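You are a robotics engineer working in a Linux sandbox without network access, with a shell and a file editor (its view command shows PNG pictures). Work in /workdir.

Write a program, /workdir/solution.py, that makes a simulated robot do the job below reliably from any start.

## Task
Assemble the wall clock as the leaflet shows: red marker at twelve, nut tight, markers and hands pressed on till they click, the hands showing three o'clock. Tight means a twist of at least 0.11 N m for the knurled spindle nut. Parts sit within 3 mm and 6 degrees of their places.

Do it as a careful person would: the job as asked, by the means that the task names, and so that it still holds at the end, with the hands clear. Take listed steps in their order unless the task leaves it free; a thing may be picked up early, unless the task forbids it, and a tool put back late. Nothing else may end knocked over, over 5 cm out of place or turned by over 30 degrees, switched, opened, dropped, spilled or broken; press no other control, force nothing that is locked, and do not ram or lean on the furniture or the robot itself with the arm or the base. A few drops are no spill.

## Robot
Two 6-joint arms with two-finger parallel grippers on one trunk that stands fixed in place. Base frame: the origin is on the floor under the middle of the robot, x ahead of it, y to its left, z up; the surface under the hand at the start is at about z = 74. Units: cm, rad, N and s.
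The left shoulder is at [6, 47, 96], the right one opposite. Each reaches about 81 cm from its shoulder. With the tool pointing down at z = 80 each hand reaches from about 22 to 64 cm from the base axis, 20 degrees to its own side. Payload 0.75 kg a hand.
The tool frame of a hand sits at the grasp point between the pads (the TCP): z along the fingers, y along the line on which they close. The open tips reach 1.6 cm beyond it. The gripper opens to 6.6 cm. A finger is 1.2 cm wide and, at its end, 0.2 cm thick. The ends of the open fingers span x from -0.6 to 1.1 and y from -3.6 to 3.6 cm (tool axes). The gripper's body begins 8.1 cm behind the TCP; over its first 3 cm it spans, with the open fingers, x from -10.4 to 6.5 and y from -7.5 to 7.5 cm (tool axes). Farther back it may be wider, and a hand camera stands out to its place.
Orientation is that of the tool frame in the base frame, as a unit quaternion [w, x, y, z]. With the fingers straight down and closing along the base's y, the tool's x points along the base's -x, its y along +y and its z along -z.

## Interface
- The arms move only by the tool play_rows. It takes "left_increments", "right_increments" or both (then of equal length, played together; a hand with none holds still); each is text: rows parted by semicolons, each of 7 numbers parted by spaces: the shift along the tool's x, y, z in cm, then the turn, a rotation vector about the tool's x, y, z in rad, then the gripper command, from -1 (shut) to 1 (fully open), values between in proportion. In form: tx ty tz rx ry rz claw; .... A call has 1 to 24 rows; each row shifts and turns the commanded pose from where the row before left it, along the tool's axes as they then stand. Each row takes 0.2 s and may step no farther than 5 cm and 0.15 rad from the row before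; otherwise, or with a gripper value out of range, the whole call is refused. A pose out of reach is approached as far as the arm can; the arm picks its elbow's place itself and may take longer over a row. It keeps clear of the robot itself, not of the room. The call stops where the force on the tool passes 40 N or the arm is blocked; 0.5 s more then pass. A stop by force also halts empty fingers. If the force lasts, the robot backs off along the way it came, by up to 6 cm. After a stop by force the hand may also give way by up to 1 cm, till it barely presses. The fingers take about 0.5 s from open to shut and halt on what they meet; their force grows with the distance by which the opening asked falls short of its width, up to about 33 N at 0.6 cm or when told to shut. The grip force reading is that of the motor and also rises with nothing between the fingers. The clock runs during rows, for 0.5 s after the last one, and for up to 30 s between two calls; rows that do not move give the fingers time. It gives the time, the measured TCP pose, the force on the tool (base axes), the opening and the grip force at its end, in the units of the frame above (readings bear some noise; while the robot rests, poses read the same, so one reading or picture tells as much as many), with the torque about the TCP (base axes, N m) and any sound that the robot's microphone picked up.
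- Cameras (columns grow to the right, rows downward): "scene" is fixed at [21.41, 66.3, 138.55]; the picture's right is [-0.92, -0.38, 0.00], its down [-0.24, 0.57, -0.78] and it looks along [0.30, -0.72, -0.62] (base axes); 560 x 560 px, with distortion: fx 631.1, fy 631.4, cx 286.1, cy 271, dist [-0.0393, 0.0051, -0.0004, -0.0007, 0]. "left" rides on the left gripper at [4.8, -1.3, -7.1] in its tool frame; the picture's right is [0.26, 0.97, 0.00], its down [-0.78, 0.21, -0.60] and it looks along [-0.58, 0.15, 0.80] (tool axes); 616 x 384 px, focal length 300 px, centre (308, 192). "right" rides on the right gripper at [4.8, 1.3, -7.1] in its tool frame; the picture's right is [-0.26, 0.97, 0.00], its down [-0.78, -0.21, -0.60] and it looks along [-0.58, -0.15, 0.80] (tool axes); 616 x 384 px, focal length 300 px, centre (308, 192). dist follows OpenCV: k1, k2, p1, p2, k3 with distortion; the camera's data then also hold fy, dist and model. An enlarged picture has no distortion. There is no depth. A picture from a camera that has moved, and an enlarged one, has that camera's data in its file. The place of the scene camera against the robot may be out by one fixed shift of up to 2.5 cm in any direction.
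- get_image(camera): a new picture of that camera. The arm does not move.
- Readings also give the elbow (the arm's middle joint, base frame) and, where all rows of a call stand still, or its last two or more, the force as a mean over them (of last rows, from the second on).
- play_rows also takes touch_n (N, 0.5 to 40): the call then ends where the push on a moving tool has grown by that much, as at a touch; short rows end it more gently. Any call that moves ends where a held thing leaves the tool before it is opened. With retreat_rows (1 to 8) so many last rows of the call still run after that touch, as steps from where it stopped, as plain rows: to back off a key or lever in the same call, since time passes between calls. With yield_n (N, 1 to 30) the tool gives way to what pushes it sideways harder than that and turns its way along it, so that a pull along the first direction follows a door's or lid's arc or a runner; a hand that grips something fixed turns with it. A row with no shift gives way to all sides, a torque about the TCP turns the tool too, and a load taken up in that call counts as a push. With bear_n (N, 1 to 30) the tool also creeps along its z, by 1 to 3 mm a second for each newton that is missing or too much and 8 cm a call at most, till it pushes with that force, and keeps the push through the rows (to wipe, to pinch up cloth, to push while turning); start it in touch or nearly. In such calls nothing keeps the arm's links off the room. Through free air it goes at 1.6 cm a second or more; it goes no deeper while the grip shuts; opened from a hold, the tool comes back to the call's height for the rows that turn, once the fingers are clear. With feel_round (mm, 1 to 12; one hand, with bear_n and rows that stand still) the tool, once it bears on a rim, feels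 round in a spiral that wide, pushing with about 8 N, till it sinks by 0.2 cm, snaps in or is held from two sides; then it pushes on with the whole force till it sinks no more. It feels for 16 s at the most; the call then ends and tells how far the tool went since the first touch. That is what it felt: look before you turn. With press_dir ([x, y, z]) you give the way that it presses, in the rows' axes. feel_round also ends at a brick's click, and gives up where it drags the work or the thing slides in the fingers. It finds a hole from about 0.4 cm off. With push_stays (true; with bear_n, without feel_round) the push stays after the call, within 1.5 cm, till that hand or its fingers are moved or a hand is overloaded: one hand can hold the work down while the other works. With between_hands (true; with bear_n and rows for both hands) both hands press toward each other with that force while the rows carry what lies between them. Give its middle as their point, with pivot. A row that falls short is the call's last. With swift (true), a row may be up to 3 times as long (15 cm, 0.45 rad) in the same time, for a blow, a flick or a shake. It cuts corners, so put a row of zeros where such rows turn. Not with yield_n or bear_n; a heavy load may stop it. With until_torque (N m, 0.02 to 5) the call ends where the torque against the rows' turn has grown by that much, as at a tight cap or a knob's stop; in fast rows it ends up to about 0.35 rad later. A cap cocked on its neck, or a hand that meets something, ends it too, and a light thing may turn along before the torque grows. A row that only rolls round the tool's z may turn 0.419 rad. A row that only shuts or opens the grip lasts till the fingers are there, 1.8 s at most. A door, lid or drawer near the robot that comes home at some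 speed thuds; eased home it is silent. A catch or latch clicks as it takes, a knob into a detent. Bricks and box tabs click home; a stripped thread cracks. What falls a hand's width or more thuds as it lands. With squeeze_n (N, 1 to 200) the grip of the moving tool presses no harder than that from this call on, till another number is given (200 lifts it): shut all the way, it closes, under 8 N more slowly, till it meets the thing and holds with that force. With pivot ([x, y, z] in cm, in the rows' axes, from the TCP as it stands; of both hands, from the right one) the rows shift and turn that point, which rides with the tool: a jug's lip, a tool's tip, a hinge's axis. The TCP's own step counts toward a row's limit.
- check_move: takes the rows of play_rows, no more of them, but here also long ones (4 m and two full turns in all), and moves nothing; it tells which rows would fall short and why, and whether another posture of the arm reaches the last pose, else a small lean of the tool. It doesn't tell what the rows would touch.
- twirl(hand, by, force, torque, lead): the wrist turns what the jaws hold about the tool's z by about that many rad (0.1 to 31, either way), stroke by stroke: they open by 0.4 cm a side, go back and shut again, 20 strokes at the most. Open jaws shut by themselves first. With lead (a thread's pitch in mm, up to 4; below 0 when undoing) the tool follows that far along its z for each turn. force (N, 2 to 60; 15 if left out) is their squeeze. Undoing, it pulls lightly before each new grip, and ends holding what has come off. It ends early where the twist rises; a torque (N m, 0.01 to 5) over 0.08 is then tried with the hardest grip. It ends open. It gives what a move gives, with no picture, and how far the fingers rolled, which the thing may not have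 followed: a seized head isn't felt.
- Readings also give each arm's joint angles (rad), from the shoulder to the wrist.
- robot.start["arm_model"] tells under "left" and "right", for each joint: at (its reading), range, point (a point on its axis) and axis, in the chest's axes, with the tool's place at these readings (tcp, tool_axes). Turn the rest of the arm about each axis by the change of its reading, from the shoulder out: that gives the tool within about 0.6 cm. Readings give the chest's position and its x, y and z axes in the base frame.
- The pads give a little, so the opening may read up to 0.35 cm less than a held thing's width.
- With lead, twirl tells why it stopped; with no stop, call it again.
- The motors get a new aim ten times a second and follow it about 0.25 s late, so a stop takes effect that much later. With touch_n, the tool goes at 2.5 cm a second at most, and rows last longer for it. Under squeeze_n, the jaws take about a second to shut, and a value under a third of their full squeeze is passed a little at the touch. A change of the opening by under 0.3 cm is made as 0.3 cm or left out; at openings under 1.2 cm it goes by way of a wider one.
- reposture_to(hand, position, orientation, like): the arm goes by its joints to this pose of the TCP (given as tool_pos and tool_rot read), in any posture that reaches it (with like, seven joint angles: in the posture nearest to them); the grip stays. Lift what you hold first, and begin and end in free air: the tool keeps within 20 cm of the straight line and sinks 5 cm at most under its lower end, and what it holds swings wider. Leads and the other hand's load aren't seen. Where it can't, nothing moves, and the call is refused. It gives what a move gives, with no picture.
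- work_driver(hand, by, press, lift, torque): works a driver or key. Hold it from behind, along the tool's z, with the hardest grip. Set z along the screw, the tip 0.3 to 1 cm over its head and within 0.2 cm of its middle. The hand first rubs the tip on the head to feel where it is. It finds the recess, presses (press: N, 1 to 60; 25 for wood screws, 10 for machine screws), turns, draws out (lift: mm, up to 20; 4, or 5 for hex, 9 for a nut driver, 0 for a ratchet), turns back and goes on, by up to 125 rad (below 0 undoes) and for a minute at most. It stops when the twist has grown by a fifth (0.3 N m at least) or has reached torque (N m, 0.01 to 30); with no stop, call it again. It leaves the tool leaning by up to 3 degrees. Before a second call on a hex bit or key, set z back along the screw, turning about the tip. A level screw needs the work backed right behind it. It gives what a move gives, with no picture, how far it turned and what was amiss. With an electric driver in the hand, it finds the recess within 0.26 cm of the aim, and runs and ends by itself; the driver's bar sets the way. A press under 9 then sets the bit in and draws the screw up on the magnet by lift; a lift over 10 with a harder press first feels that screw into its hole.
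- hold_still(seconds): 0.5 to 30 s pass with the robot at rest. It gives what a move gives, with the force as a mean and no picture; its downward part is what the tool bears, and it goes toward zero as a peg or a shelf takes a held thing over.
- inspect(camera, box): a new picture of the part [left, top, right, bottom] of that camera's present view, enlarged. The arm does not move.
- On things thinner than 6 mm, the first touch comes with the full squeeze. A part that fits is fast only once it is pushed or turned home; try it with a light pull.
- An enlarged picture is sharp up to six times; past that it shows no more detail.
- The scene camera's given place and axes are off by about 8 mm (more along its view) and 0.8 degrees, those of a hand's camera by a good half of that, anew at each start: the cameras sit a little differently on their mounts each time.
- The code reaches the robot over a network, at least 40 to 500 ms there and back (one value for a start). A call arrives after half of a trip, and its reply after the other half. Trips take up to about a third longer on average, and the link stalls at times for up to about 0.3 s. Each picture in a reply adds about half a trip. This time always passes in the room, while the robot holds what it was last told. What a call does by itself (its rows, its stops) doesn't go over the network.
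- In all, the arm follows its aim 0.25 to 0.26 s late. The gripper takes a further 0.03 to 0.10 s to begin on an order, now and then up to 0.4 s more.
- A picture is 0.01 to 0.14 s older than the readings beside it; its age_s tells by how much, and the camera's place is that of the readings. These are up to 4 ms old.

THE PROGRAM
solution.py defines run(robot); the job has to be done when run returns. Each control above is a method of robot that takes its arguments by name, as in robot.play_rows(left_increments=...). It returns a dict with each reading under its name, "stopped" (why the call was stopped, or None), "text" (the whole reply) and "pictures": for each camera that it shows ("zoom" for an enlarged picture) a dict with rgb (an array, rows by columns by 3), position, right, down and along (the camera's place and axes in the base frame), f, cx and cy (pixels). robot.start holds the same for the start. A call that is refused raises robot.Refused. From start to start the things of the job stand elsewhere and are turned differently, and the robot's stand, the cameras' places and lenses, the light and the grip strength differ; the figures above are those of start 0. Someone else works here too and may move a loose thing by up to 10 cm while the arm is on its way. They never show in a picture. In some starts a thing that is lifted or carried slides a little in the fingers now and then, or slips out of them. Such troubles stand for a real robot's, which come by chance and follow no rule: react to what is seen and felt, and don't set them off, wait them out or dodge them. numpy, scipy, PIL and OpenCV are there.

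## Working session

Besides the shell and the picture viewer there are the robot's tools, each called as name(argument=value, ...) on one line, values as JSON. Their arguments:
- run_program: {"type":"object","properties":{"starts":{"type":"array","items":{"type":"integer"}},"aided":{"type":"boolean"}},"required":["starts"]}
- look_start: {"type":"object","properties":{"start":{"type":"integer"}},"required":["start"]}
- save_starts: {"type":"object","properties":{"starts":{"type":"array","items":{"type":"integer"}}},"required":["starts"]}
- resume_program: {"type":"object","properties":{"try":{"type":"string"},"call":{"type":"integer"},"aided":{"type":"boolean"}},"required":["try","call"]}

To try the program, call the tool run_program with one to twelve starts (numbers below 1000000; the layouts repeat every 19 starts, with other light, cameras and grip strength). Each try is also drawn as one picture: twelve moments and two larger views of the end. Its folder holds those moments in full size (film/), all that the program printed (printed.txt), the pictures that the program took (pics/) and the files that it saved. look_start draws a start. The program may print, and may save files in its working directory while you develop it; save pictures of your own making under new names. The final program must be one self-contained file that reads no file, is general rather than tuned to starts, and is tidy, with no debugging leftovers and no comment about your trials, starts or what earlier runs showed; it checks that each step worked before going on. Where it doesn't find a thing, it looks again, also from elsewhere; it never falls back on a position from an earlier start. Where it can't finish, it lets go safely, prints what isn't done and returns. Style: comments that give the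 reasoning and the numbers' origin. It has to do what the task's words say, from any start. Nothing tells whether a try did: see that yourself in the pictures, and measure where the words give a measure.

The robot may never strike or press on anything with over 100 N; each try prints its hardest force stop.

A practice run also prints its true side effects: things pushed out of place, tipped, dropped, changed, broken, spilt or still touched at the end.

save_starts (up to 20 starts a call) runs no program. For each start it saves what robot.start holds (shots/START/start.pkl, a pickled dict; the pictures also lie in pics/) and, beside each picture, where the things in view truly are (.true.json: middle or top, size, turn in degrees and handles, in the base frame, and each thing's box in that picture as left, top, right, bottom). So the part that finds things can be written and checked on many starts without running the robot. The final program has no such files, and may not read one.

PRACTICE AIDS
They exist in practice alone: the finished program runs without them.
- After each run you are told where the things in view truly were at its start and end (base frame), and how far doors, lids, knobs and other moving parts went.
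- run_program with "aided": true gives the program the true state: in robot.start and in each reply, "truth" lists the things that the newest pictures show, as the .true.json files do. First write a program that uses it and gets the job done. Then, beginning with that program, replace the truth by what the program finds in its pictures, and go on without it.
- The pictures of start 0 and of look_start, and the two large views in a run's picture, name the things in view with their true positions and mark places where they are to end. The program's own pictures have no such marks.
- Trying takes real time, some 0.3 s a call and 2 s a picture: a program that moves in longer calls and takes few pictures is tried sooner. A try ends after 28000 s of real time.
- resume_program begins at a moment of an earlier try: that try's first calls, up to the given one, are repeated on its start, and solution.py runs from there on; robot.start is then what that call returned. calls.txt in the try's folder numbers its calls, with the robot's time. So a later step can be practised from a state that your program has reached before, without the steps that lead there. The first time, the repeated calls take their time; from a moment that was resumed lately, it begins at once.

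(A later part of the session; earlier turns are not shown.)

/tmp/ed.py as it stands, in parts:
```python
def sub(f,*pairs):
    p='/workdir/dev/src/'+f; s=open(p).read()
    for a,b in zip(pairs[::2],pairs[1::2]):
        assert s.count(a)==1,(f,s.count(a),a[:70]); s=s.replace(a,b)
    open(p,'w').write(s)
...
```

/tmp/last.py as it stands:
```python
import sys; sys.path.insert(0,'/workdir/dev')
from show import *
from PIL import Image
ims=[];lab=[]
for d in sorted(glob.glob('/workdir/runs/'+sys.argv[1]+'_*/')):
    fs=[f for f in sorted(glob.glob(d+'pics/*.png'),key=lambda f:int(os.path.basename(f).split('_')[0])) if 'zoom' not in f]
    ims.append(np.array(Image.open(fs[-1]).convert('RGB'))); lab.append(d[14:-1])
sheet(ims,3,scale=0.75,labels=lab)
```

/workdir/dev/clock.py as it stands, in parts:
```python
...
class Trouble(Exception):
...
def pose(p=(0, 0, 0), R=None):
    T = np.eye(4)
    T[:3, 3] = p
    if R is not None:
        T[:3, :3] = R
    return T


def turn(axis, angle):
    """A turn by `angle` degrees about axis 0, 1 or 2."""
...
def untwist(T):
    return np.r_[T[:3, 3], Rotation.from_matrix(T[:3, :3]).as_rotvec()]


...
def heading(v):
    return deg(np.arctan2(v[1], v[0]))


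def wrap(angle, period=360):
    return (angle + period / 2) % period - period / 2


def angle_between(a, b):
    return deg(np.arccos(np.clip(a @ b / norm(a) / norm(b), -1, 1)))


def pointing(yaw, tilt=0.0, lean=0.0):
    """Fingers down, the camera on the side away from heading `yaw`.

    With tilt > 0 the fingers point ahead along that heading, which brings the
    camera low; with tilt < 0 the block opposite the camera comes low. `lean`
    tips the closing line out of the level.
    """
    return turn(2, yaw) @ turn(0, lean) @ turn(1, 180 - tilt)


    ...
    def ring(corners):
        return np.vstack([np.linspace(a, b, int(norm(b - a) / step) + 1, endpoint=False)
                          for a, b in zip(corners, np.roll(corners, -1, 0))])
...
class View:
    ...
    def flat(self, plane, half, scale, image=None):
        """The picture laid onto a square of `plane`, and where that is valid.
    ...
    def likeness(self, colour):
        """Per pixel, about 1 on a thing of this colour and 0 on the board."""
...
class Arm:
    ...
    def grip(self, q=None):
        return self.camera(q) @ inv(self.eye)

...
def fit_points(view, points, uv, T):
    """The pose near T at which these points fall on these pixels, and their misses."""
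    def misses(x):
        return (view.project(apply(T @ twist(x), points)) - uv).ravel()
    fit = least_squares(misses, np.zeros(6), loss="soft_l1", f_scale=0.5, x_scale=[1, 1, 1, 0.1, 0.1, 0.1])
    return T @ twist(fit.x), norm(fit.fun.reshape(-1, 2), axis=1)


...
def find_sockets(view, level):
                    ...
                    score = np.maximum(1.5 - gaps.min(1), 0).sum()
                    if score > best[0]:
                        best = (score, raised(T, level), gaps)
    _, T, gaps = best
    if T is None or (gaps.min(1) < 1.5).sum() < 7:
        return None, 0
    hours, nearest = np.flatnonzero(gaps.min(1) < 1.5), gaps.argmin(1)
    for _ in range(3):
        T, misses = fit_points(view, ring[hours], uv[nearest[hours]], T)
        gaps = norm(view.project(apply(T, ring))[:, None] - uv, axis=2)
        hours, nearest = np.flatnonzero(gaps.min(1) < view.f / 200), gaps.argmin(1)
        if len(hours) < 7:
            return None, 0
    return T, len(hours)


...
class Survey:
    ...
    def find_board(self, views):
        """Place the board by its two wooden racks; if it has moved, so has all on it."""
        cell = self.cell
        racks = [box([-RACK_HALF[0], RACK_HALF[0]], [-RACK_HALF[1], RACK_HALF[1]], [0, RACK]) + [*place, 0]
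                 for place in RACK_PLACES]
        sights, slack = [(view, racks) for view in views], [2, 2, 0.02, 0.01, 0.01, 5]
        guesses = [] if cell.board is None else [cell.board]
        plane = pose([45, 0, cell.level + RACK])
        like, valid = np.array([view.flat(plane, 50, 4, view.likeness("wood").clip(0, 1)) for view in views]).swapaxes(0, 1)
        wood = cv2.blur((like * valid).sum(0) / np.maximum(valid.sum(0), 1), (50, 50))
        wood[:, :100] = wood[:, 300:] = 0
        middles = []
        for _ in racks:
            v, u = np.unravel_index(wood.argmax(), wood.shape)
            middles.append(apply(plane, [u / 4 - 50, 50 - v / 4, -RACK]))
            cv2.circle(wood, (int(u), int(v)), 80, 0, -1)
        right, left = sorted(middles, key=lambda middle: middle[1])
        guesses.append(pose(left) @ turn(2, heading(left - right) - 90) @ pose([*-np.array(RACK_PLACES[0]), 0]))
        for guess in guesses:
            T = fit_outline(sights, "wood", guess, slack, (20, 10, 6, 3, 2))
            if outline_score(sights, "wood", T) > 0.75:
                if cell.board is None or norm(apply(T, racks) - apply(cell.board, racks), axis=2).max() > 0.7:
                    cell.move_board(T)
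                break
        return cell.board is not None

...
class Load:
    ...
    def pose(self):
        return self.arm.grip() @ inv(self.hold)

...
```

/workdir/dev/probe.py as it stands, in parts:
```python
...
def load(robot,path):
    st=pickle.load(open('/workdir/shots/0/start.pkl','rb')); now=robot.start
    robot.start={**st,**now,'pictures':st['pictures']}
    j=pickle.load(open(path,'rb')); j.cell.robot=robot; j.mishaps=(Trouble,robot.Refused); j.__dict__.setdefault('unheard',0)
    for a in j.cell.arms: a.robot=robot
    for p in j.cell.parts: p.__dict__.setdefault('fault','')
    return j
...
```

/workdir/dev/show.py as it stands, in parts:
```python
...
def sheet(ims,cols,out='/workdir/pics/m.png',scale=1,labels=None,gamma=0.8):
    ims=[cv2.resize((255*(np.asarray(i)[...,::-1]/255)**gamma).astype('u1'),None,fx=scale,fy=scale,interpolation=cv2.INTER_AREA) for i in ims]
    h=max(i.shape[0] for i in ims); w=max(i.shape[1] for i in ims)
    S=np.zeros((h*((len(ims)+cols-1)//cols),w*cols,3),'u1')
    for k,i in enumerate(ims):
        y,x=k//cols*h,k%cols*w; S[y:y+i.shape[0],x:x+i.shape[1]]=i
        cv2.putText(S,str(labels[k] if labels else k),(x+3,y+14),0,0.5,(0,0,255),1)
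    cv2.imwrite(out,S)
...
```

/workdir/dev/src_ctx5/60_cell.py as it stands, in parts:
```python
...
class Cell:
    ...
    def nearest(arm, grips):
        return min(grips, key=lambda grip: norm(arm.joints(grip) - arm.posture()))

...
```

```bash
cd /workdir/dev; python3 - <<'P'
from ed import *
sub('10_geometry.py','def pointing(yaw, tilt=0.0, lean=0.0):','def pointing(yaw, tilt=0.0):',
'''the block opposite the camera comes low. `lean`
    tips the closing line out of the level.
''','''the block opposite the camera comes low.
''','turn(2, yaw) @ turn(0, lean) @ turn(1, 180 - tilt)','turn(2, yaw) @ turn(1, 180 - tilt)')
sub('50_dial.py','T, misses = fit_points(view, ring[hours], uv[nearest[hours]], T)','T, _ = fit_points(view, ring[hours], uv[nearest[hours]], T)')
sub('65_survey.py','''        like, valid = np.array([view.flat(plane, 50, 4, view.likeness("wood").clip(0, 1)) for view in views]).swapaxes(0, 1)
''','''        flats = [view.flat(plane, 50, 4, view.likeness("wood").clip(0, 1)) for view in views]
        like, valid = np.swapaxes(flats, 0, 1)
''')
P
./build.sh; python3 - <<'P'
import numpy as np
f=[(np.ones((4,4),'f4'),np.ones((4,4),'u1')) for _ in range(3)]
a=np.swapaxes(f,0,1); b=np.array(f).swapaxes(0,1); print(a.shape,b.shape,a.dtype,b.dtype)
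P
cd ..; cp dev/clock.py solution.py; python3 -c "import solution; print(solution.run)"; rm -rf __pycache__; md5sum solution.py; wc -l solution.py
```

```text
(2, 3, 4, 4) (2, 3, 4, 4) float32 float32
<function run at 0x7f69f4ed77e0>
7d0a7e43de82d8799b771b7fc0300ac6  solution.py
2104 solution.py
```

run_program(starts=[100,101,102,103,104,105,106])

```text
start 100: the program ran to its end; ended at 1199 s after 931 calls; force stops 0; side effects: none; picture: runs/051_start100/film.png
truly, at the start (base frame, cm): terrazzo clock dial middle [49.9, -8.4, 78.0], turned -90.0 degrees; centre rosette middle [62.4, 7.6, 76.3], turned -90.0 degrees; round hour marker middle [46.4, 10.1, 76.6], turned -90.0 degrees; round hour marker middle [44.8, 26.2, 75.7], turned -5.0 degrees; yellow square hour marker middle [55.1, 29.5, 75.8], turned 28.0 degrees; round hour marker middle [51.9, 10.1, 76.6], turned -90.0 degrees; round hour marker middle [60.4, 21.5, 75.7], turned 107.0 degrees; green square hour marker middle [51.9, -26.9, 76.6], turned -90.0 degrees; round hour marker middle [42.7, -23.9, 75.7], turned -154.0 degrees; round hour marker middle [46.4, -32.1, 76.6], turned -90.0 degrees; blue square hour marker middle [46.4, 15.3, 76.6], turned -90.0 degrees; round hour marker middle [55.6, -33.3, 75.7], turned -34.0 degrees; round hour marker middle [51.9, -37.3, 76.6], turned -90.0 degrees; red square hour marker middle [39.0, -35.3, 75.8], turned 13.0 degrees; knurled spindle nut middle [62.4, 16.1, 76.4], turned -90.0 degrees; short hour hand middle [63.3, -22.6, 76.3], turned -55.0 degrees
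truly, at the end (base frame, cm): terrazzo clock dial middle [49.8, -8.3, 78.0], turned -90.0 degrees; centre rosette middle [49.8, -8.4, 77.9], turned -121.0 degrees; round hour marker middle [42.0, -3.8, 77.7], turned -70.0 degrees; round hour marker middle [54.3, -0.5, 77.7], turned 79.0 degrees; yellow square hour marker middle [49.8, -17.3, 77.7], turned -90.0 degrees; round hour marker middle [45.3, -0.5, 77.7], turned -83.0 degrees; round hour marker middle [42.0, -12.8, 77.7], turned 79.0 degrees; green square hour marker middle [40.8, -8.3, 77.7], turned -180.0 degrees; round hour marker middle [45.3, -16.1, 77.7], turned 177.0 degrees; round hour marker middle [57.6, -12.8, 77.7], turned -8.0 degrees; blue square hour marker middle [49.8, 0.7, 77.7], turned 0.0 degrees; round hour marker middle [57.6, -3.8, 77.7], turned -75.0 degrees; round hour marker middle [54.3, -16.1, 77.7], turned -126.0 degrees; red square hour marker middle [58.8, -8.3, 77.7], turned -91.0 degrees; knurled spindle nut middle [49.8, -8.3, 78.8], turned 165.0 degrees; short hour hand middle [49.8, -9.9, 79.9], turned -90.0 degrees
The clock is assembled and shows three o'clock.

start 101: the program ran to its end; ended at 1394 s after 979 calls; force stops 0; side effects: none; picture: runs/051_start101/film.png
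truly, at the start (base frame, cm): terrazzo clock dial middle [44.9, 1.4, 78.0], turned 2.0 degrees; centre rosette middle [61.6, 13.9, 76.3], turned -90.0 degrees; round hour marker middle [45.6, 16.3, 76.6], turned -90.0 degrees; round hour marker middle [47.7, 31.3, 75.7], turned -98.0 degrees; yellow square hour marker middle [53.1, 30.1, 75.8], turned 153.0 degrees; round hour marker middle [51.1, 16.3, 76.6], turned -90.0 degrees; round hour marker middle [55.4, 24.5, 75.7], turned -34.0 degrees; green square hour marker middle [51.2, -17.2, 75.8], turned 176.0 degrees; round hour marker middle [38.6, -17.7, 75.7], turned 143.0 degrees; round hour marker middle [41.9, -21.2, 75.7], turned 143.0 degrees; blue square hour marker middle [38.6, 20.6, 75.8], turned 150.0 degrees; round hour marker middle [51.2, -25.9, 76.6], turned -90.0 degrees; round hour marker middle [54.6, -30.5, 75.7], turned -15.0 degrees; red square hour marker middle [45.7, -31.1, 76.6], turned -90.0 degrees; knurled spindle nut middle [61.6, 22.4, 76.4], turned -90.0 degrees; short hour hand middle [62.6, -16.4, 76.3], turned -55.0 degrees
truly, at the end (base frame, cm): terrazzo clock dial middle [44.9, 1.5, 78.0], turned 2.0 degrees; centre rosette middle [44.9, 1.4, 77.9], turned 31.0 degrees; round hour marker middle [52.5, 6.2, 77.7], turned -51.0 degrees; round hour marker middle [40.6, -6.5, 77.7], turned -171.0 degrees; yellow square hour marker middle [53.9, 1.7, 77.7], turned 93.0 degrees; round hour marker middle [37.2, -3.3, 77.7], turned -139.0 degrees; round hour marker middle [49.2, 9.4, 77.7], turned 50.0 degrees; green square hour marker middle [45.2, -7.5, 77.7], turned -88.0 degrees; round hour marker middle [40.2, 9.1, 77.7], turned -152.0 degrees; blue square hour marker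 middle [35.9, 1.2, 77.7], turned 93.0 degrees; round hour marker middle [37.0, 5.7, 77.7], turned -110.0 degrees; round hour marker middle [52.8, -2.8, 77.7], turned -75.0 degrees; red square hour marker middle [44.6, 10.5, 77.7], turned -88.0 degrees; knurled spindle nut middle [44.9, 1.5, 78.8], turned -131.0 degrees; short hour hand middle [46.4, 1.5, 79.9], turned 1.0 degrees; long minute hand middle [44.8, 4.3, 81.0], turned 1.0 degrees
The clock is assembled and shows three o'clock.

start 102: the program ran to its end; ended at 1318 s after 998 calls; force stops 0; side effects: none; picture: runs/051_start102/film.png
truly, at the start (base frame, cm): terrazzo clock dial middle [48.1, -11.5, 78.0], turned 83.0 degrees; centre rosette middle [66.8, 8.6, 76.3], turned -89.0 degrees; round hour marker middle [49.7, 6.2, 75.7], turned 41.0 degrees; round hour marker middle [44.0, 23.0, 75.7], turned -141.0 degrees; yellow square hour marker middle [56.4, 28.0, 75.8], turned 8.0 degrees; round hour marker middle [56.2, 6.4, 75.7], turned 28.0 degrees; round hour marker middle [59.9, 15.5, 75.7], turned -19.0 degrees; green square hour marker middle [56.8, -26.0, 76.6], turned -89.0 degrees; round hour marker middle [44.1, -26.4, 75.7], turned -47.0 degrees; round hour marker middle [47.9, -31.5, 75.7], turned -90.0 degrees; blue square hour marker middle [43.7, 18.1, 75.8], turned 86.0 degrees; round hour marker middle [56.8, -31.2, 76.6], turned -89.0 degrees; round hour marker middle [61.1, -36.4, 75.7], turned -17.0 degrees; red square hour marker middle [51.4, -36.5, 76.6], turned -89.0 degrees; knurled spindle nut middle [66.7, 17.1, 76.4], turned -89.0 degrees; short hour hand middle [68.1, -21.7, 76.3], turned -54.0 degrees
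truly, at the end (base frame, cm): terrazzo clock dial middle [48.1, -11.4, 78.0], turned 83.0 degrees; centre rosette middle [48.0, -11.4, 77.9], turned -118.0 degrees; round hour marker middle [55.3, -16.9, 77.7], turned -95.0 degrees; yellow square hour marker middle [49.2, -2.5, 77.7], turned 173.0 degrees; round hour marker middle [42.7, -18.6, 77.7], turned 116.0 degrees; round hour marker middle [39.8, -14.9, 77.7], turned -34.0 degrees; green square hour marker middle [57.0, -12.6, 77.7], turned 172.0 degrees; round hour marker middle [53.5, -4.3, 77.7], turned 173.0 degrees; round hour marker middle [51.6, -19.7, 77.7], turned 151.0 degrees; blue square hour marker middle [47.0, -20.4, 77.7], turned -98.0 degrees; round hour marker middle [56.4, -7.9, 77.7], turned 162.0 degrees; red square hour marker middle [39.2, -10.3, 77.7], turned -97.0 degrees; knurled spindle nut middle [48.1, -11.4, 78.8], turned -85.0 degrees; short hour hand middle [48.4, -9.9, 79.9], turned 79.0 degrees; long minute hand middle [45.3, -11.1, 81.0], turned 83.0 degrees
Trying again (round): it has turned in the fingers
The clock is assembled and shows three o'clock.

start 103: the program ran to its end; ended at 1180 s after 883 calls; force stops 0; side effects: none; picture: runs/051_start103/film.png
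truly, at the start (base frame, cm): terrazzo clock dial middle [36.5, -9.0, 77.9], turned -11.0 degrees; centre rosette middle [62.3, 6.8, 76.3], turned -91.0 degrees; round hour marker middle [39.7, 10.2, 75.7], turned 21.0 degrees; round hour marker middle [49.2, 25.3, 75.7], turned 2.0 degrees; yellow square hour marker middle [54.5, 26.8, 75.8], turned 173.0 degrees; round hour marker middle [51.8, 9.5, 76.6], turned -91.0 degrees; round hour marker middle [57.9, 14.6, 75.7], turned -172.0 degrees; green square hour marker middle [51.2, -27.5, 76.6], turned -91.0 degrees; round hour marker middle [41.9, -30.9, 75.7], turned -33.0 degrees; round hour marker middle [45.6, -32.6, 76.6], turned -91.0 degrees; blue square hour marker middle [42.5, 18.4, 75.8], turned 141.0 degrees; round hour marker middle [56.8, -32.8, 75.7], turned 147.0 degrees; round hour marker middle [51.0, -37.9, 76.6], turned -91.0 degrees; red square hour marker middle [40.7, -38.0, 75.8], turned -151.0 degrees; knurled spindle nut middle [62.4, 15.3, 76.4], turned -91.0 degrees; short hour hand middle [62.6, -23.4, 76.3], turned -56.0 degrees
truly, at the end (base frame, cm): terrazzo clock dial middle [36.2, -9.1, 77.8], turned -11.0 degrees; centre rosette middle [36.2, -9.1, 77.7], turned -38.0 degrees; round hour marker middle [27.7, -11.9, 76.8], turned 51.0 degrees; round hour marker middle [29.5, -3.1, 76.9], turned 41.0 degrees; yellow square hour marker middle [45.0, -10.8, 78.2], turned 80.0 degrees; round hour marker middle [33.4, -0.5, 77.2], turned -44.0 degrees; round hour marker middle [42.2, -2.3, 78.0], turned 146.0 degrees; green square hour marker middle [34.5, -17.9, 77.4], turned -11.0 degrees; round hour marker middle [39.1, -17.6, 77.7], turned -22.0 degrees; round hour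 marker middle [43.0, -15.0, 78.1], turned -172.0 degrees; blue square hour marker middle [27.4, -7.3, 76.8], turned 79.0 degrees; round hour marker middle [30.3, -15.8, 77.0], turned 16.0 degrees; round hour marker middle [44.7, -6.2, 78.2], turned -135.0 degrees; red square hour marker middle [38.0, -0.2, 77.6], turned 167.0 degrees; knurled spindle nut middle [36.1, -9.1, 78.6], turned -147.0 degrees; short hour hand middle [37.5, -9.3, 79.8], turned -11.0 degrees
The clock is assembled and shows three o'clock.

start 104: the program ran to its end; ended at 1474 s after 1005 calls; force stops 0; side effects: none; picture: runs/051_start104/film.png
truly, at the start (base frame, cm): terrazzo clock dial middle [43.3, -6.3, 77.9], turned 6.0 degrees; centre rosette middle [67.3, 6.8, 76.3], turned -91.0 degrees; round hour marker middle [47.1, 8.8, 75.7], turned -71.0 degrees; round hour marker middle [47.5, 27.5, 75.7], turned 97.0 degrees; yellow square hour marker middle [62.3, 24.1, 75.8], turned 62.0 degrees; round hour marker middle [56.8, 9.4, 76.6], turned -91.0 degrees; round hour marker middle [61.8, 16.5, 75.7], turned -120.0 degrees; green square hour marker middle [56.5, -27.6, 76.6], turned -91.0 degrees; round hour marker middle [42.3, -28.8, 75.7], turned -20.0 degrees; round hour marker middle [43.1, -32.1, 75.7], turned 1.0 degrees; blue square hour marker middle [47.7, 18.9, 75.8], turned 95.0 degrees; round hour marker middle [56.4, -32.8, 76.6], turned -91.0 degrees; round hour marker middle [56.4, -38.0, 76.6], turned -91.0 degrees; red square hour marker middle [43.3, -36.2, 75.8], turned 40.0 degrees; knurled spindle nut middle [67.4, 15.3, 76.4], turned -91.0 degrees; short hour hand middle [67.9, -23.4, 76.3], turned -56.0 degrees
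truly, at the end (base frame, cm): terrazzo clock dial middle [43.1, -6.3, 77.9], turned 6.0 degrees; centre rosette middle [43.0, -6.4, 77.7], turned -64.0 degrees; round hour marker middle [34.9, -2.6, 77.3], turned 38.0 degrees; round hour marker middle [46.8, 1.9, 77.7], turned -165.0 degrees; yellow square hour marker middle [52.0, -5.5, 77.9], turned 95.0 degrees; round hour marker middle [50.4, -1.1, 77.8], turned -49.0 degrees; green square hour marker middle [43.9, -15.3, 77.6], turned -85.0 degrees; round hour marker middle [37.8, 1.0, 77.4], turned 159.0 degrees; blue square hour marker middle [34.1, -7.2, 77.3], turned -86.0 degrees; round hour marker middle [51.3, -10.0, 77.8], turned -25.0 degrees; round hour marker middle [48.3, -13.6, 77.7], turned -60.0 degrees; red square hour marker middle [42.2, 2.6, 77.5], turned -176.0 degrees; knurled spindle nut middle [43.0, -6.3, 78.6], turned -109.0 degrees; short hour hand middle [44.5, -6.2, 79.8], turned 6.0 degrees; long minute hand middle [42.7, -3.5, 80.9], turned 5.0 degrees
The clock is assembled and shows three o'clock.

start 105: the program ran to its end; ended at 1408 s after 986 calls; force stops 0; side effects: none; picture: runs/051_start105/film.png
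truly, at the start (base frame, cm): terrazzo clock dial middle [39.1, -4.3, 78.0], turned -14.0 degrees; centre rosette middle [60.8, 12.0, 76.3], turned -90.0 degrees; round hour marker middle [40.4, 13.0, 75.7], turned -61.0 degrees; round hour marker middle [39.4, 32.8, 75.7], turned -91.0 degrees; yellow square hour marker middle [53.5, 28.9, 75.8], turned 87.0 degrees; round hour marker middle [50.3, 14.6, 76.6], turned -90.0 degrees; round hour marker middle [53.3, 23.0, 75.7], turned -17.0 degrees; green square hour marker middle [50.0, -22.4, 76.6], turned -90.0 degrees; round hour marker middle [41.3, -21.4, 75.7], turned -180.0 degrees; round hour marker middle [40.7, -25.5, 75.7], turned 45.0 degrees; blue square hour marker middle [37.0, 21.5, 75.8], turned -166.0 degrees; round hour marker middle [49.9, -27.6, 76.6], turned -90.0 degrees; round hour marker middle [56.7, -30.2, 75.7], turned -10.0 degrees; red square hour marker middle [40.7, -34.3, 75.8], turned 175.0 degrees; knurled spindle nut middle [60.8, 20.5, 76.4], turned -90.0 degrees; short hour hand middle [61.4, -18.3, 76.3], turned -55.0 degrees
truly, at the end (base frame, cm): terrazzo clock dial middle [39.1, -4.3, 78.0], turned -14.0 degrees; centre rosette middle [39.1, -4.2, 77.9], turned -104.0 degrees; round hour marker middle [30.5, -6.8, 77.7], turned 73.0 degrees; round hour marker middle [47.8, -1.8, 77.7], turned 101.0 degrees; yellow square hour marker middle [47.8, -6.5, 77.7], turned -104.0 degrees; round hour marker middle [45.4, 2.2, 77.7], turned -80.0 degrees; round hour marker middle [32.9, -10.8, 77.7], turned 106.0 degrees; green square hour marker middle [36.9, -13.0, 77.7], turned 166.0 degrees; round hour marker middle [45.6, -10.6, 77.7], turned -123.0 degrees; round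 hour marker middle [41.6, -13.0, 77.7], turned 139.0 degrees; blue square hour marker middle [30.4, -2.1, 77.7], turned 76.0 degrees; round hour marker middle [36.6, 4.4, 77.7], turned -98.0 degrees; round hour marker middle [32.6, 2.0, 77.7], turned -168.0 degrees; red square hour marker middle [41.3, 4.4, 77.7], turned 76.0 degrees; knurled spindle nut middle [39.1, -4.3, 78.8], turned -139.0 degrees; short hour hand middle [40.6, -4.7, 79.9], turned -14.0 degrees
Trying again (square): it is no longer where it was
The clock is assembled and shows three o'clock.

start 106: the program ran to its end; ended at 1332 s after 908 calls; force stops 0; side effects: none; picture: runs/051_start106/film.png
truly, at the start (base frame, cm): terrazzo clock dial middle [49.9, -8.4, 78.0], turned -90.0 degrees; centre rosette middle [62.4, 7.6, 76.3], turned -90.0 degrees; round hour marker middle [43.5, 7.9, 75.7], turned 179.0 degrees; round hour marker middle [45.8, 24.6, 75.7], turned -43.0 degrees; yellow square hour marker middle [57.6, 20.5, 75.8], turned -179.0 degrees; round hour marker middle [53.9, 6.4, 75.7], turned -77.0 degrees; round hour marker middle [51.9, 15.3, 76.6], turned -90.0 degrees; green square hour marker middle [51.9, -26.9, 76.6], turned -90.0 degrees; round hour marker middle [46.4, -26.9, 76.6], turned -90.0 degrees; round hour marker middle [43.4, -28.7, 75.7], turned -35.0 degrees; blue square hour marker middle [38.4, 19.1, 75.8], turned 26.0 degrees; round hour marker middle [57.8, -32.4, 75.7], turned -24.0 degrees; round hour marker middle [58.4, -37.2, 75.7], turned -34.0 degrees; red square hour marker middle [46.4, -37.3, 76.6], turned -90.0 degrees; knurled spindle nut middle [62.4, 16.1, 76.4], turned -90.0 degrees; short hour hand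 middle [63.3, -22.6, 76.3], turned -55.0 degrees
truly, at the end (base frame, cm): terrazzo clock dial middle [49.9, -8.4, 78.0], turned -90.0 degrees; centre rosette middle [49.9, -8.4, 77.9], turned -24.0 degrees; round hour marker middle [42.1, -12.8, 77.7], turned -72.0 degrees; round hour marker middle [54.4, -0.6, 77.7], turned 117.0 degrees; yellow square hour marker middle [49.9, -17.4, 77.7], turned -90.0 degrees; round hour marker middle [57.7, -3.9, 77.7], turned -54.0 degrees; green square hour marker middle [40.9, -8.3, 77.7], turned -90.0 degrees; round hour marker middle [42.1, -3.8, 77.7], turned -123.0 degrees; round hour marker middle [45.4, -16.1, 77.7], turned 104.0 degrees; round hour marker middle [54.4, -16.1, 77.7], turned -87.0 degrees; round hour marker middle [57.7, -12.9, 77.7], turned -143.0 degrees; red square hour marker middle [58.9, -8.4, 77.7], turned 180.0 degrees; knurled spindle nut middle [49.9, -8.4, 78.8], turned -106.0 degrees; short hour hand middle [49.9, -9.9, 79.9], turned -89.0 degrees; long minute hand middle [52.7, -8.3, 81.0], turned -90.0 degrees; clock work board middle [53.9, -8.4, 75.2], turned -90.0 degrees
Trying again (nut): it is no longer where it was
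The clock is assembled and shows three o'clock.
```

```bash
cd /workdir; ls runs/051_start102 runs/051_start102/film; ls runs/051_start102/pics | grep png | sort -n | tail -22; python3 /tmp/last.py 051
```

```text
runs/051_start102:
calls.txt
film
film.png
pics
printed.txt
solution.py

runs/051_start102/film:
00_0s.png
01_37s.png
02_89s.png
03_134s.png
04_189s.png
05_321s.png
06_447s.png
07_685s.png
08_803s.png
09_939s.png
10_1156s.png
11_1318s.png
950_zoom.png
952_right.png
953_zoom.png
954_zoom.png
972_right.png
973_zoom.png
974_zoom.png
984_zoom.png
985_zoom.png
995_right.png
996_zoom.png
1000_zoom.png
1008_zoom.png
1009_zoom.png
1020_zoom.png
1031_right.png
1032_zoom.png
1033_right.png
1046_zoom.png
1047_right.png
1056_right.png
1057_zoom.png
```

View /workdir/runs/051_start102/film.png

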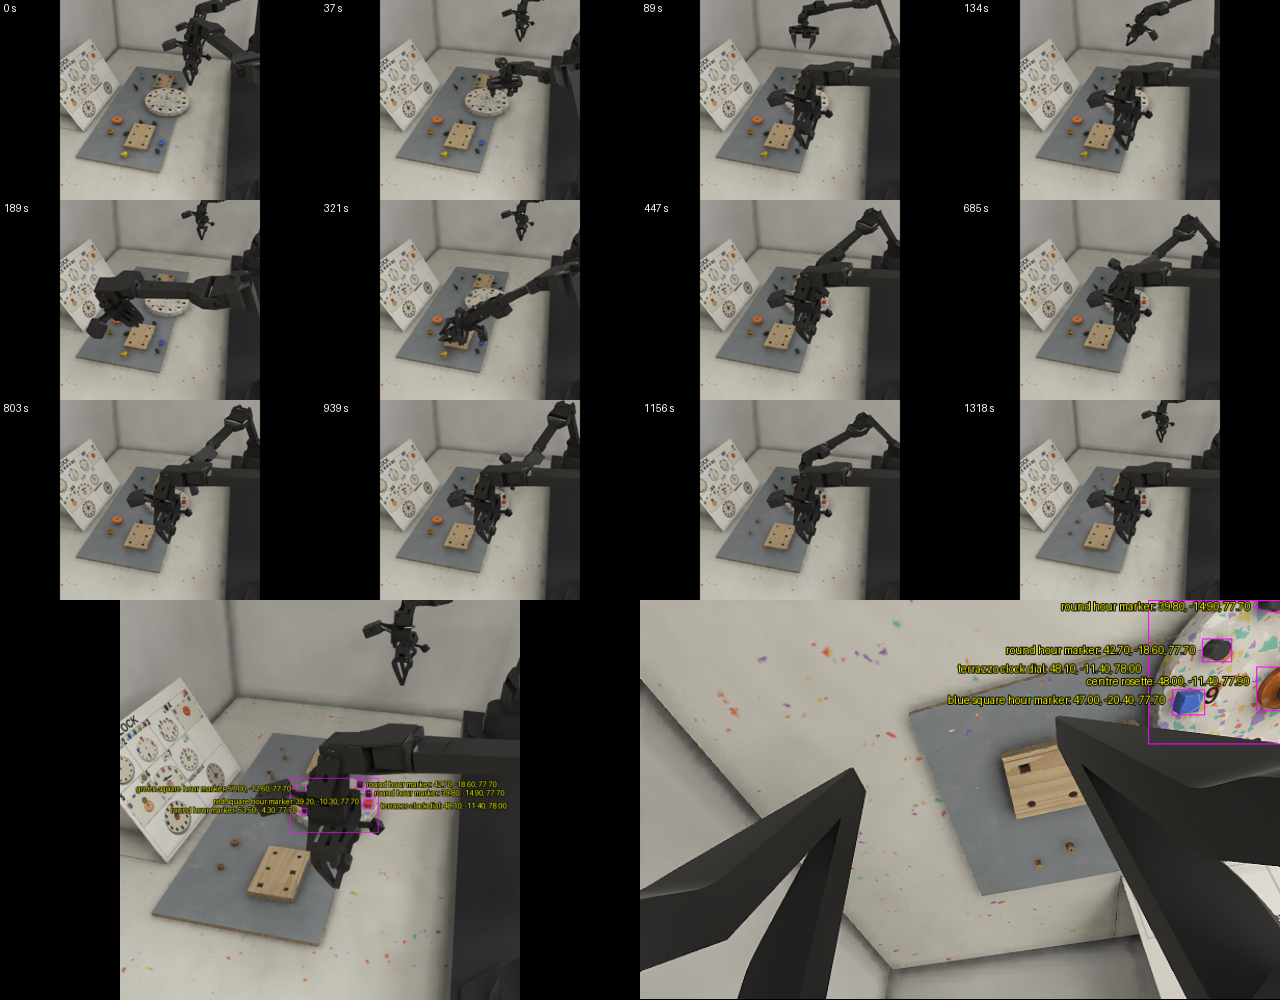

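View /workdir/pics/m.png

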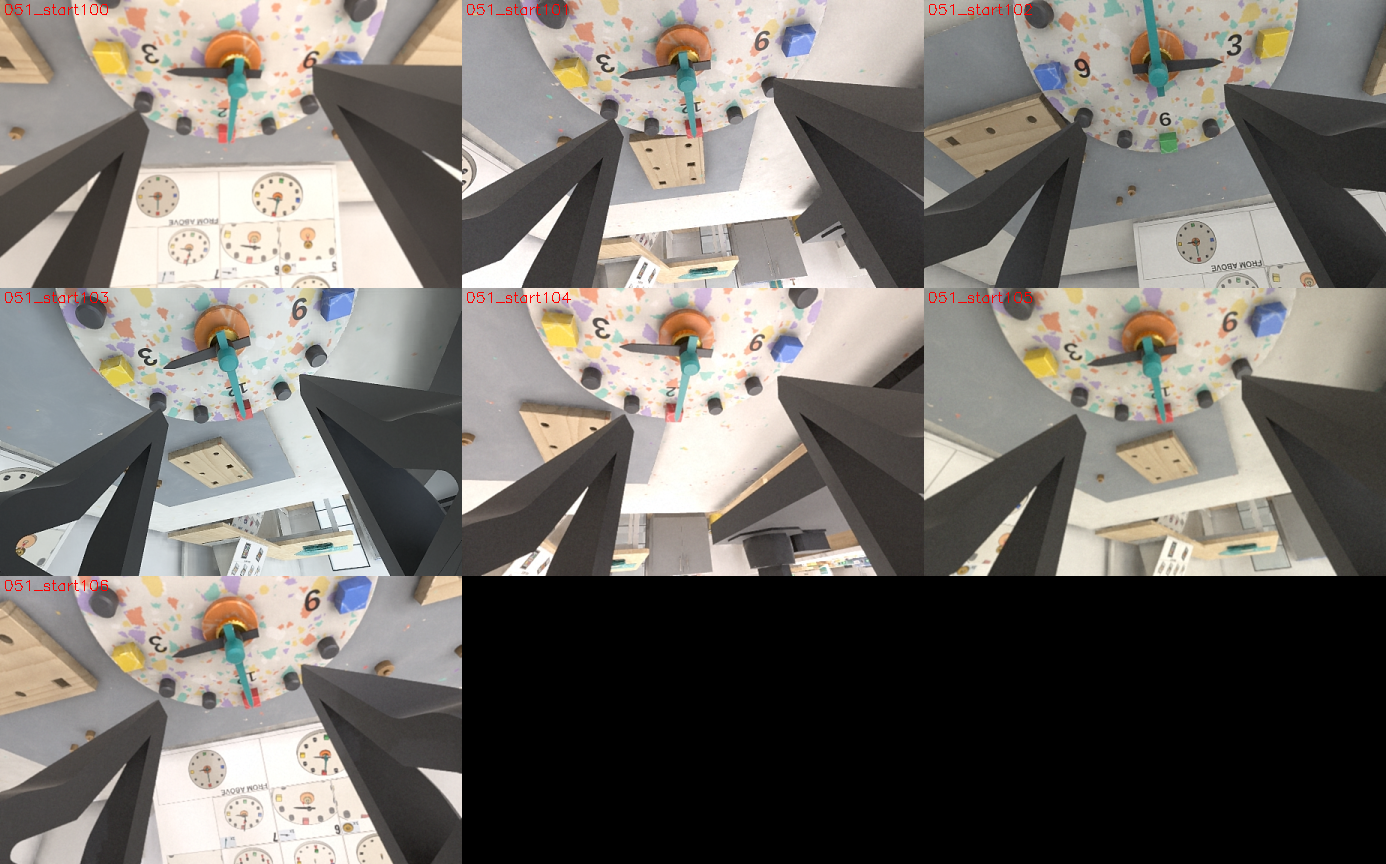

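```bash
cd /workdir; python3 - <<'P'
import sys; sys.path.insert(0,'/workdir/dev')
from show import *
from PIL import Image
d='runs/051_start102/pics/'
fs=[f for f in sorted(glob.glob(d+'*.png'),key=lambda f:int(os.path.basename(f).split('_')[0]))]
fs=[f for f in fs if 925<int(os.path.basename(f).split('_')[0])<997]
print(fs)
sheet([np.array(Image.open(f).convert('RGB')) for f in fs[-12:]],3,out='/workdir/pics/m2.png',scale=0.7,labels=[os.path.basename(f) for f in fs[-12:]])
P
sed -n '880,945p' runs/051_start102/calls.txt | cut -c1-150
```

```text
['runs/051_start102/pics/934_right.png', 'runs/051_start102/pics/935_zoom.png', 'runs/051_start102/pics/938_zoom.png', 'runs/051_start102/pics/948_right.png', 'runs/051_start102/pics/949_zoom.png', 'runs/051_start102/pics/950_zoom.png', 'runs/051_start102/pics/952_right.png', 'runs/051_start102/pics/953_zoom.png', 'runs/051_start102/pics/954_zoom.png', 'runs/051_start102/pics/972_right.png', 'runs/051_start102/pics/973_zoom.png', 'runs/051_start102/pics/974_zoom.png', 'runs/051_start102/pics/984_zoom.png', 'runs/051_start102/pics/985_zoom.png', 'runs/051_start102/pics/995_right.png', 'runs/051_start102/pics/996_zoom.png']
880 1193.2 s inspect
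881 1195.1 s play_rows
882 1196.4 s play_rows
883 1197.4 s play_rows
884 1198.2 s play_rows
885 1198.9 s play_rows
886 1199.9 s play_rows
887 1201.7 s play_rows
888 1207.1 s play_rows
889 1208.3 s play_rows
890 1208.4 s get_image
891 1208.9 s inspect
892 1209.0 s inspect
893 1210.3 s play_rows
894 1210.3 s get_image
895 1210.8 s inspect
896 1210.9 s inspect
897 1212.3 s play_rows
898 1213.1 s play_rows
899 1213.9 s play_rows
900 1214.9 s play_rows
901 1215.7 s play_rows
902 1216.5 s play_rows
903 1217.2 s play_rows
904 1218.0 s play_rows
905 1218.7 s play_rows
906 1219.5 s play_rows
907 1220.6 s play_rows
908 1221.5 s play_rows
909 1222.5 s play_rows
910 1223.5 s play_rows
911 1225.0 s play_rows
912 1226.2 s play_rows
913 1226.3 s get_image
914 1226.8 s inspect
915 1227.0 s inspect
916 1228.2 s play_rows
917 1229.1 s play_rows
918 1230.1 s play_rows
919 1230.9 s play_rows
920 1231.6 s play_rows
921 1232.4 s play_rows
922 1233.2 s play_rows
923 1234.1 s play_rows
924 1235.1 s play_rows
925 1235.1 s inspect
926 1235.3 s inspect
927 1236.5 s play_rows
928 1237.5 s play_rows
929 1238.4 s play_rows
930 1239.4 s play_rows
931 1240.2 s play_rows
932 1240.9 s play_rows
933 1242.7 s play_rows
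934 1243.7 s play_rows
935 1245.5 s play_rows
936 1245.5 s get_image
937 1246.0 s inspect
938 1248.8 s play_rows
939 1254.2 s play_rows
940 1255.2 s play_rows
941 1255.2 s inspect
942 1256.5 s play_rows
943 1257.9 s play_rows
944 1258.8 s play_rows
945 1259.8 s play_rows
```

View /workdir/pics/m2.png

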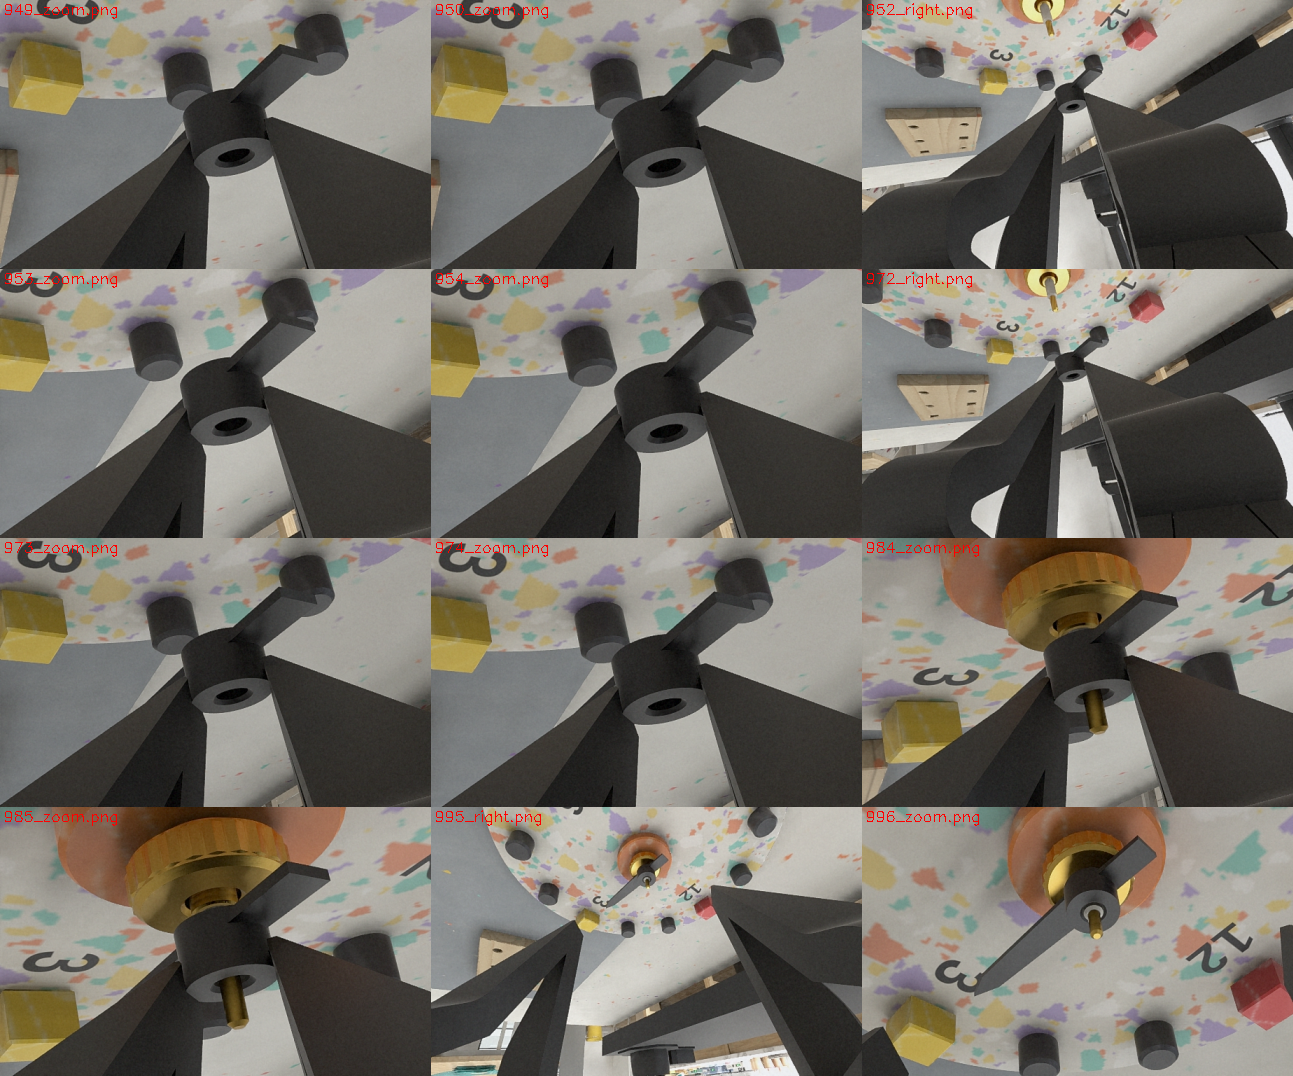

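```bash
cd /workdir; cat > /tmp/ya.py <<'P'
import sys; sys.path.insert(0,'/workdir/dev')
from show import *
for d in sorted(glob.glob('/workdir/runs/04[89]_*/')+glob.glob('/workdir/runs/050_*/')):
    P=pickle.load(open(d+'pics.pkl','rb')); L=open(d+'log.txt').read().split('\n')
    jobs=sorted(int(f.split('_')[-1][:-4]) for f in glob.glob(d+'job_*.pkl'))
    for i,(n,tag,v,pieces,T) in enumerate(P):
        if tag!='gauge' or len(pieces)!=3 or P[i-1][1]!='hand': continue
        hour=np.ptp(pieces[1][:,0])<6; kind='hour hand' if hour else 'minute hand'
        j=pickle.load(open(d+'job_%d.pkl'%[k for k in jobs if k<n][-1],'rb')); c=j.cell
        side=[x for x in L if ' move ' in x and int(x.split()[0])<n][-1].split(' from')[0].split()[-1]; a=c.arms[side=='right']
        m,_,w,_,H=P[i-1]; W=a.grip(w.posture)@H; off=inv(c.dial.pose@SEATS[kind])@W
        g=[x for x in L if x.split()[:1]==[str(n)] and 'gauge' in x][0]; gy=float(re.findall(r'\[(.*?)\]',g)[0].split()[1])
        hold=inv(H); tr=[x for x in L if ' press ' in x and m<int(x.split()[0])<n]
        G=a.grip(w.posture)
        print(d[14:-1],kind[0],'hold yaw %4d tilt %3d'%(wrap(heading(hold[:2,1])-90),angle_between(hold[:3,2],-UP)),'before: yaw %5.1f roll %5.1f pitch %5.1f z %.2f'%(heading(off[:2,0]),*deg(untwist(off)[3:5]),off[2,3]),'after %5.1f'%gy,'diff %5.1f'%(gy-heading(off[:2,0])),tr[0].split('press')[1] if tr else '')
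P
python3 /tmp/ya.py | sort -k2,2 -s
```

```text
048_start57 h hold yaw   89 tilt  15 before: yaw   0.4 roll   1.7 pitch  -0.2 z 0.25 after   0.4 diff   0.0  True [25] sank 1.6
048_start60 h hold yaw   84 tilt  28 before: yaw  -0.0 roll  -0.1 pitch   0.2 z 0.31 after   0.5 diff   0.5  True [25] sank 2.4
048_start61 h hold yaw  -15 tilt   9 before: yaw  -0.0 roll   0.6 pitch   0.1 z 0.39 after  -2.0 diff  -2.0  True [22] sank 4.1
048_start64 h hold yaw   44 tilt  37 before: yaw   0.8 roll   1.9 pitch   2.4 z 0.34 after   0.0 diff  -0.8  True [22] sank 2.0
048_start68 h hold yaw   90 tilt  15 before: yaw   0.1 roll   0.7 pitch   0.7 z 0.40 after   0.8 diff   0.6  True [25] sank 3.9
048_start73 h hold yaw   14 tilt  47 before: yaw   0.1 roll   0.1 pitch   1.3 z 0.19 after   0.2 diff   0.2  True [22] sank 1.6
048_start75 h hold yaw   90 tilt  12 before: yaw   0.1 roll   3.4 pitch   0.2 z 0.26 after   0.8 diff   0.7  True [22] sank 2.4
049_start66 h hold yaw   90 tilt  25 before: yaw  -0.0 roll   2.4 pitch  -0.4 z 0.18 after  -0.3 diff  -0.2  True [28] sank 2.6
049_start72 h hold yaw -165 tilt  20 before: yaw   0.2 roll  -0.4 pitch   0.4 z 0.34 after   0.6 diff   0.5  True [28] sank 3.3
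049_start79 h hold yaw   90 tilt  27 before: yaw   0.6 roll  -0.3 pitch   0.6 z 0.41 after   1.1 diff   0.5  True [25] sank 3.8
049_start80 h hold yaw  -14 tilt  25 before: yaw   0.1 roll   1.3 pitch  -0.2 z 0.37 after  -1.2 diff  -1.4  True [22] sank 3.0
049_start82 h hold yaw   58 tilt  28 before: yaw  -1.9 roll   1.7 pitch   0.7 z 0.16 after  -3.1 diff  -1.2  True [25] sank 1.3
049_start83 h hold yaw   45 tilt  36 before: yaw  -0.4 roll   2.9 pitch   1.5 z 0.31 after  -0.4 diff   0.1  True [25] sank 2.0
049_start92 h hold yaw  104 tilt  29 before: yaw  -0.4 roll  -0.4 pitch  -1.7 z 0.40 after  -0.9 diff  -0.5  True [28] sank 3.3
050_start81 h hold yaw   90 tilt  16 before: yaw  -0.1 roll   2.2 pitch  -0.1 z 0.26 after  -0.1 diff  -0.0  True [18] sank 1.5
050_start84 h hold yaw   15 tilt  47 before: yaw   0.2 roll   0.2 pitch  -0.6 z 0.30 after   0.7 diff   0.5  True [25] sank 2.1
050_start85 h hold yaw   89 tilt  28 before: yaw   0.7 roll  -0.4 pitch  -0.7 z 0.40 after   0.4 diff  -0.3  True [22] sank 3.1
050_start86 h hold yaw   74 tilt  16 before: yaw  -0.1 roll   1.6 pitch  -0.7 z 0.45 after  -0.4 diff  -0.2  True [25] sank 3.4
050_start92 h hold yaw  120 tilt  27 before: yaw  -0.5 roll   2.2 pitch  -0.9 z 0.13 after   0.8 diff   1.3  True [22] sank 0.6
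050_start96 h hold yaw  104 tilt   7 before: yaw   0.7 roll   1.6 pitch   2.3 z 0.35 after   0.4 diff  -0.3  True [25] sank 4.0
050_start99 h hold yaw   -1 tilt  21 before: yaw   1.1 roll  -3.5 pitch  -2.6 z 0.19 after   0.0 diff  -1.1  True [22] sank 1.9
048_start57 m hold yaw   14 tilt  22 before: yaw   0.4 roll  -0.2 pitch   0.8 z 0.42 after   0.1 diff  -0.3  True [18] sank 0.8
048_start60 m hold yaw   14 tilt  29 before: yaw   0.5 roll  -0.4 pitch  -0.5 z 0.32 after   0.3 diff  -0.2  True [22] sank 3.1
048_start61 m hold yaw  156 tilt  46 before: yaw   0.2 roll  -0.3 pitch  -0.1 z 0.21 after   0.9 diff   0.7  True [18] sank 0.8
048_start64 m hold yaw -166 tilt  15 before: yaw  -0.6 roll   2.1 pitch  -0.1 z 0.36 after  -0.3 diff   0.3  True [22] sank 2.7
048_start68 m hold yaw   14 tilt  20 before: yaw   0.1 roll  -0.5 pitch   0.2 z 0.37 after   0.1 diff  -0.1  True [18] sank 1.6
048_start73 m hold yaw   14 tilt  37 before: yaw   0.1 roll  -1.4 pitch  -0.8 z 0.25 after  -0.2 diff  -0.3  True [22] sank 1.6
048_start75 m hold yaw   14 tilt  21 before: yaw  -0.2 roll  -1.7 pitch   0.4 z 0.42 after  -0.5 diff  -0.3  True [18] sank 1.5
049_start66 m hold yaw   16 tilt  46 before: yaw   0.5 roll   1.1 pitch  -0.3 z 0.22 after   0.2 diff  -0.2  True [18] sank 1.5
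049_start72 m hold yaw  121 tilt  28 before: yaw   0.4 roll   0.7 pitch   0.7 z 0.31 after   1.4 diff   1.0  True [18] sank 3.1
049_start79 m hold yaw   14 tilt  30 before: yaw   0.4 roll   0.8 pitch   0.6 z 0.49 after   0.5 diff   0.1  True [18] sank 2.7
049_start80 m hold yaw  157 tilt  47 before: yaw   0.9 roll   0.0 pitch   0.5 z 0.13 after   2.0 diff   1.1  True [18] sank 0.2
049_start82 m hold yaw   14 tilt  47 before: yaw   0.0 roll  -1.0 pitch   0.4 z 0.36 after  -0.5 diff  -0.5  True [18] sank 2.2
049_start83 m hold yaw -166 tilt  10 before: yaw  -0.4 roll  -0.2 pitch  -0.1 z 0.19 after  -0.3 diff   0.1  True [14] sank 1.1
049_start92 m hold yaw   14 tilt  35 before: yaw  -1.0 roll  -1.4 pitch  -4.6 z 0.14 after  -0.7 diff   0.2  True [28] sank 1.9
050_start81 m hold yaw   14 tilt  20 before: yaw  -0.1 roll   0.7 pitch  -0.9 z 0.19 after   0.3 diff   0.4  True [18] sank 2.1
050_start84 m hold yaw   14 tilt  19 before: yaw   0.0 roll   0.5 pitch   0.3 z 0.42 after  -0.2 diff  -0.3  True [22] sank 3.1
050_start85 m hold yaw   14 tilt  46 before: yaw  -0.2 roll  -0.5 pitch  -0.1 z 0.18 after  -0.2 diff  -0.1  True [18] sank 1.1
050_start86 m hold yaw   14 tilt  20 before: yaw   0.1 roll  -0.1 pitch   0.3 z 0.33 after  -0.1 diff  -0.2  True [22] sank 1.2
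050_start92 m hold yaw   14 tilt  38 before: yaw   0.0 roll  -0.4 pitch   0.1 z 0.14 after   0.1 diff   0.1  True [22] sank 0.8
050_start96 m hold yaw -164 tilt  17 before: yaw  -0.1 roll   0.8 pitch   0.0 z 0.15 after   0.1 diff   0.2  True [14] sank 1.2
050_start99 m hold yaw -177 tilt  23 before: yaw  -0.2 roll  -5.8 pitch  -0.8 z 0.52 after  -0.2 diff  -0.0  True [22] sank 4.7
```

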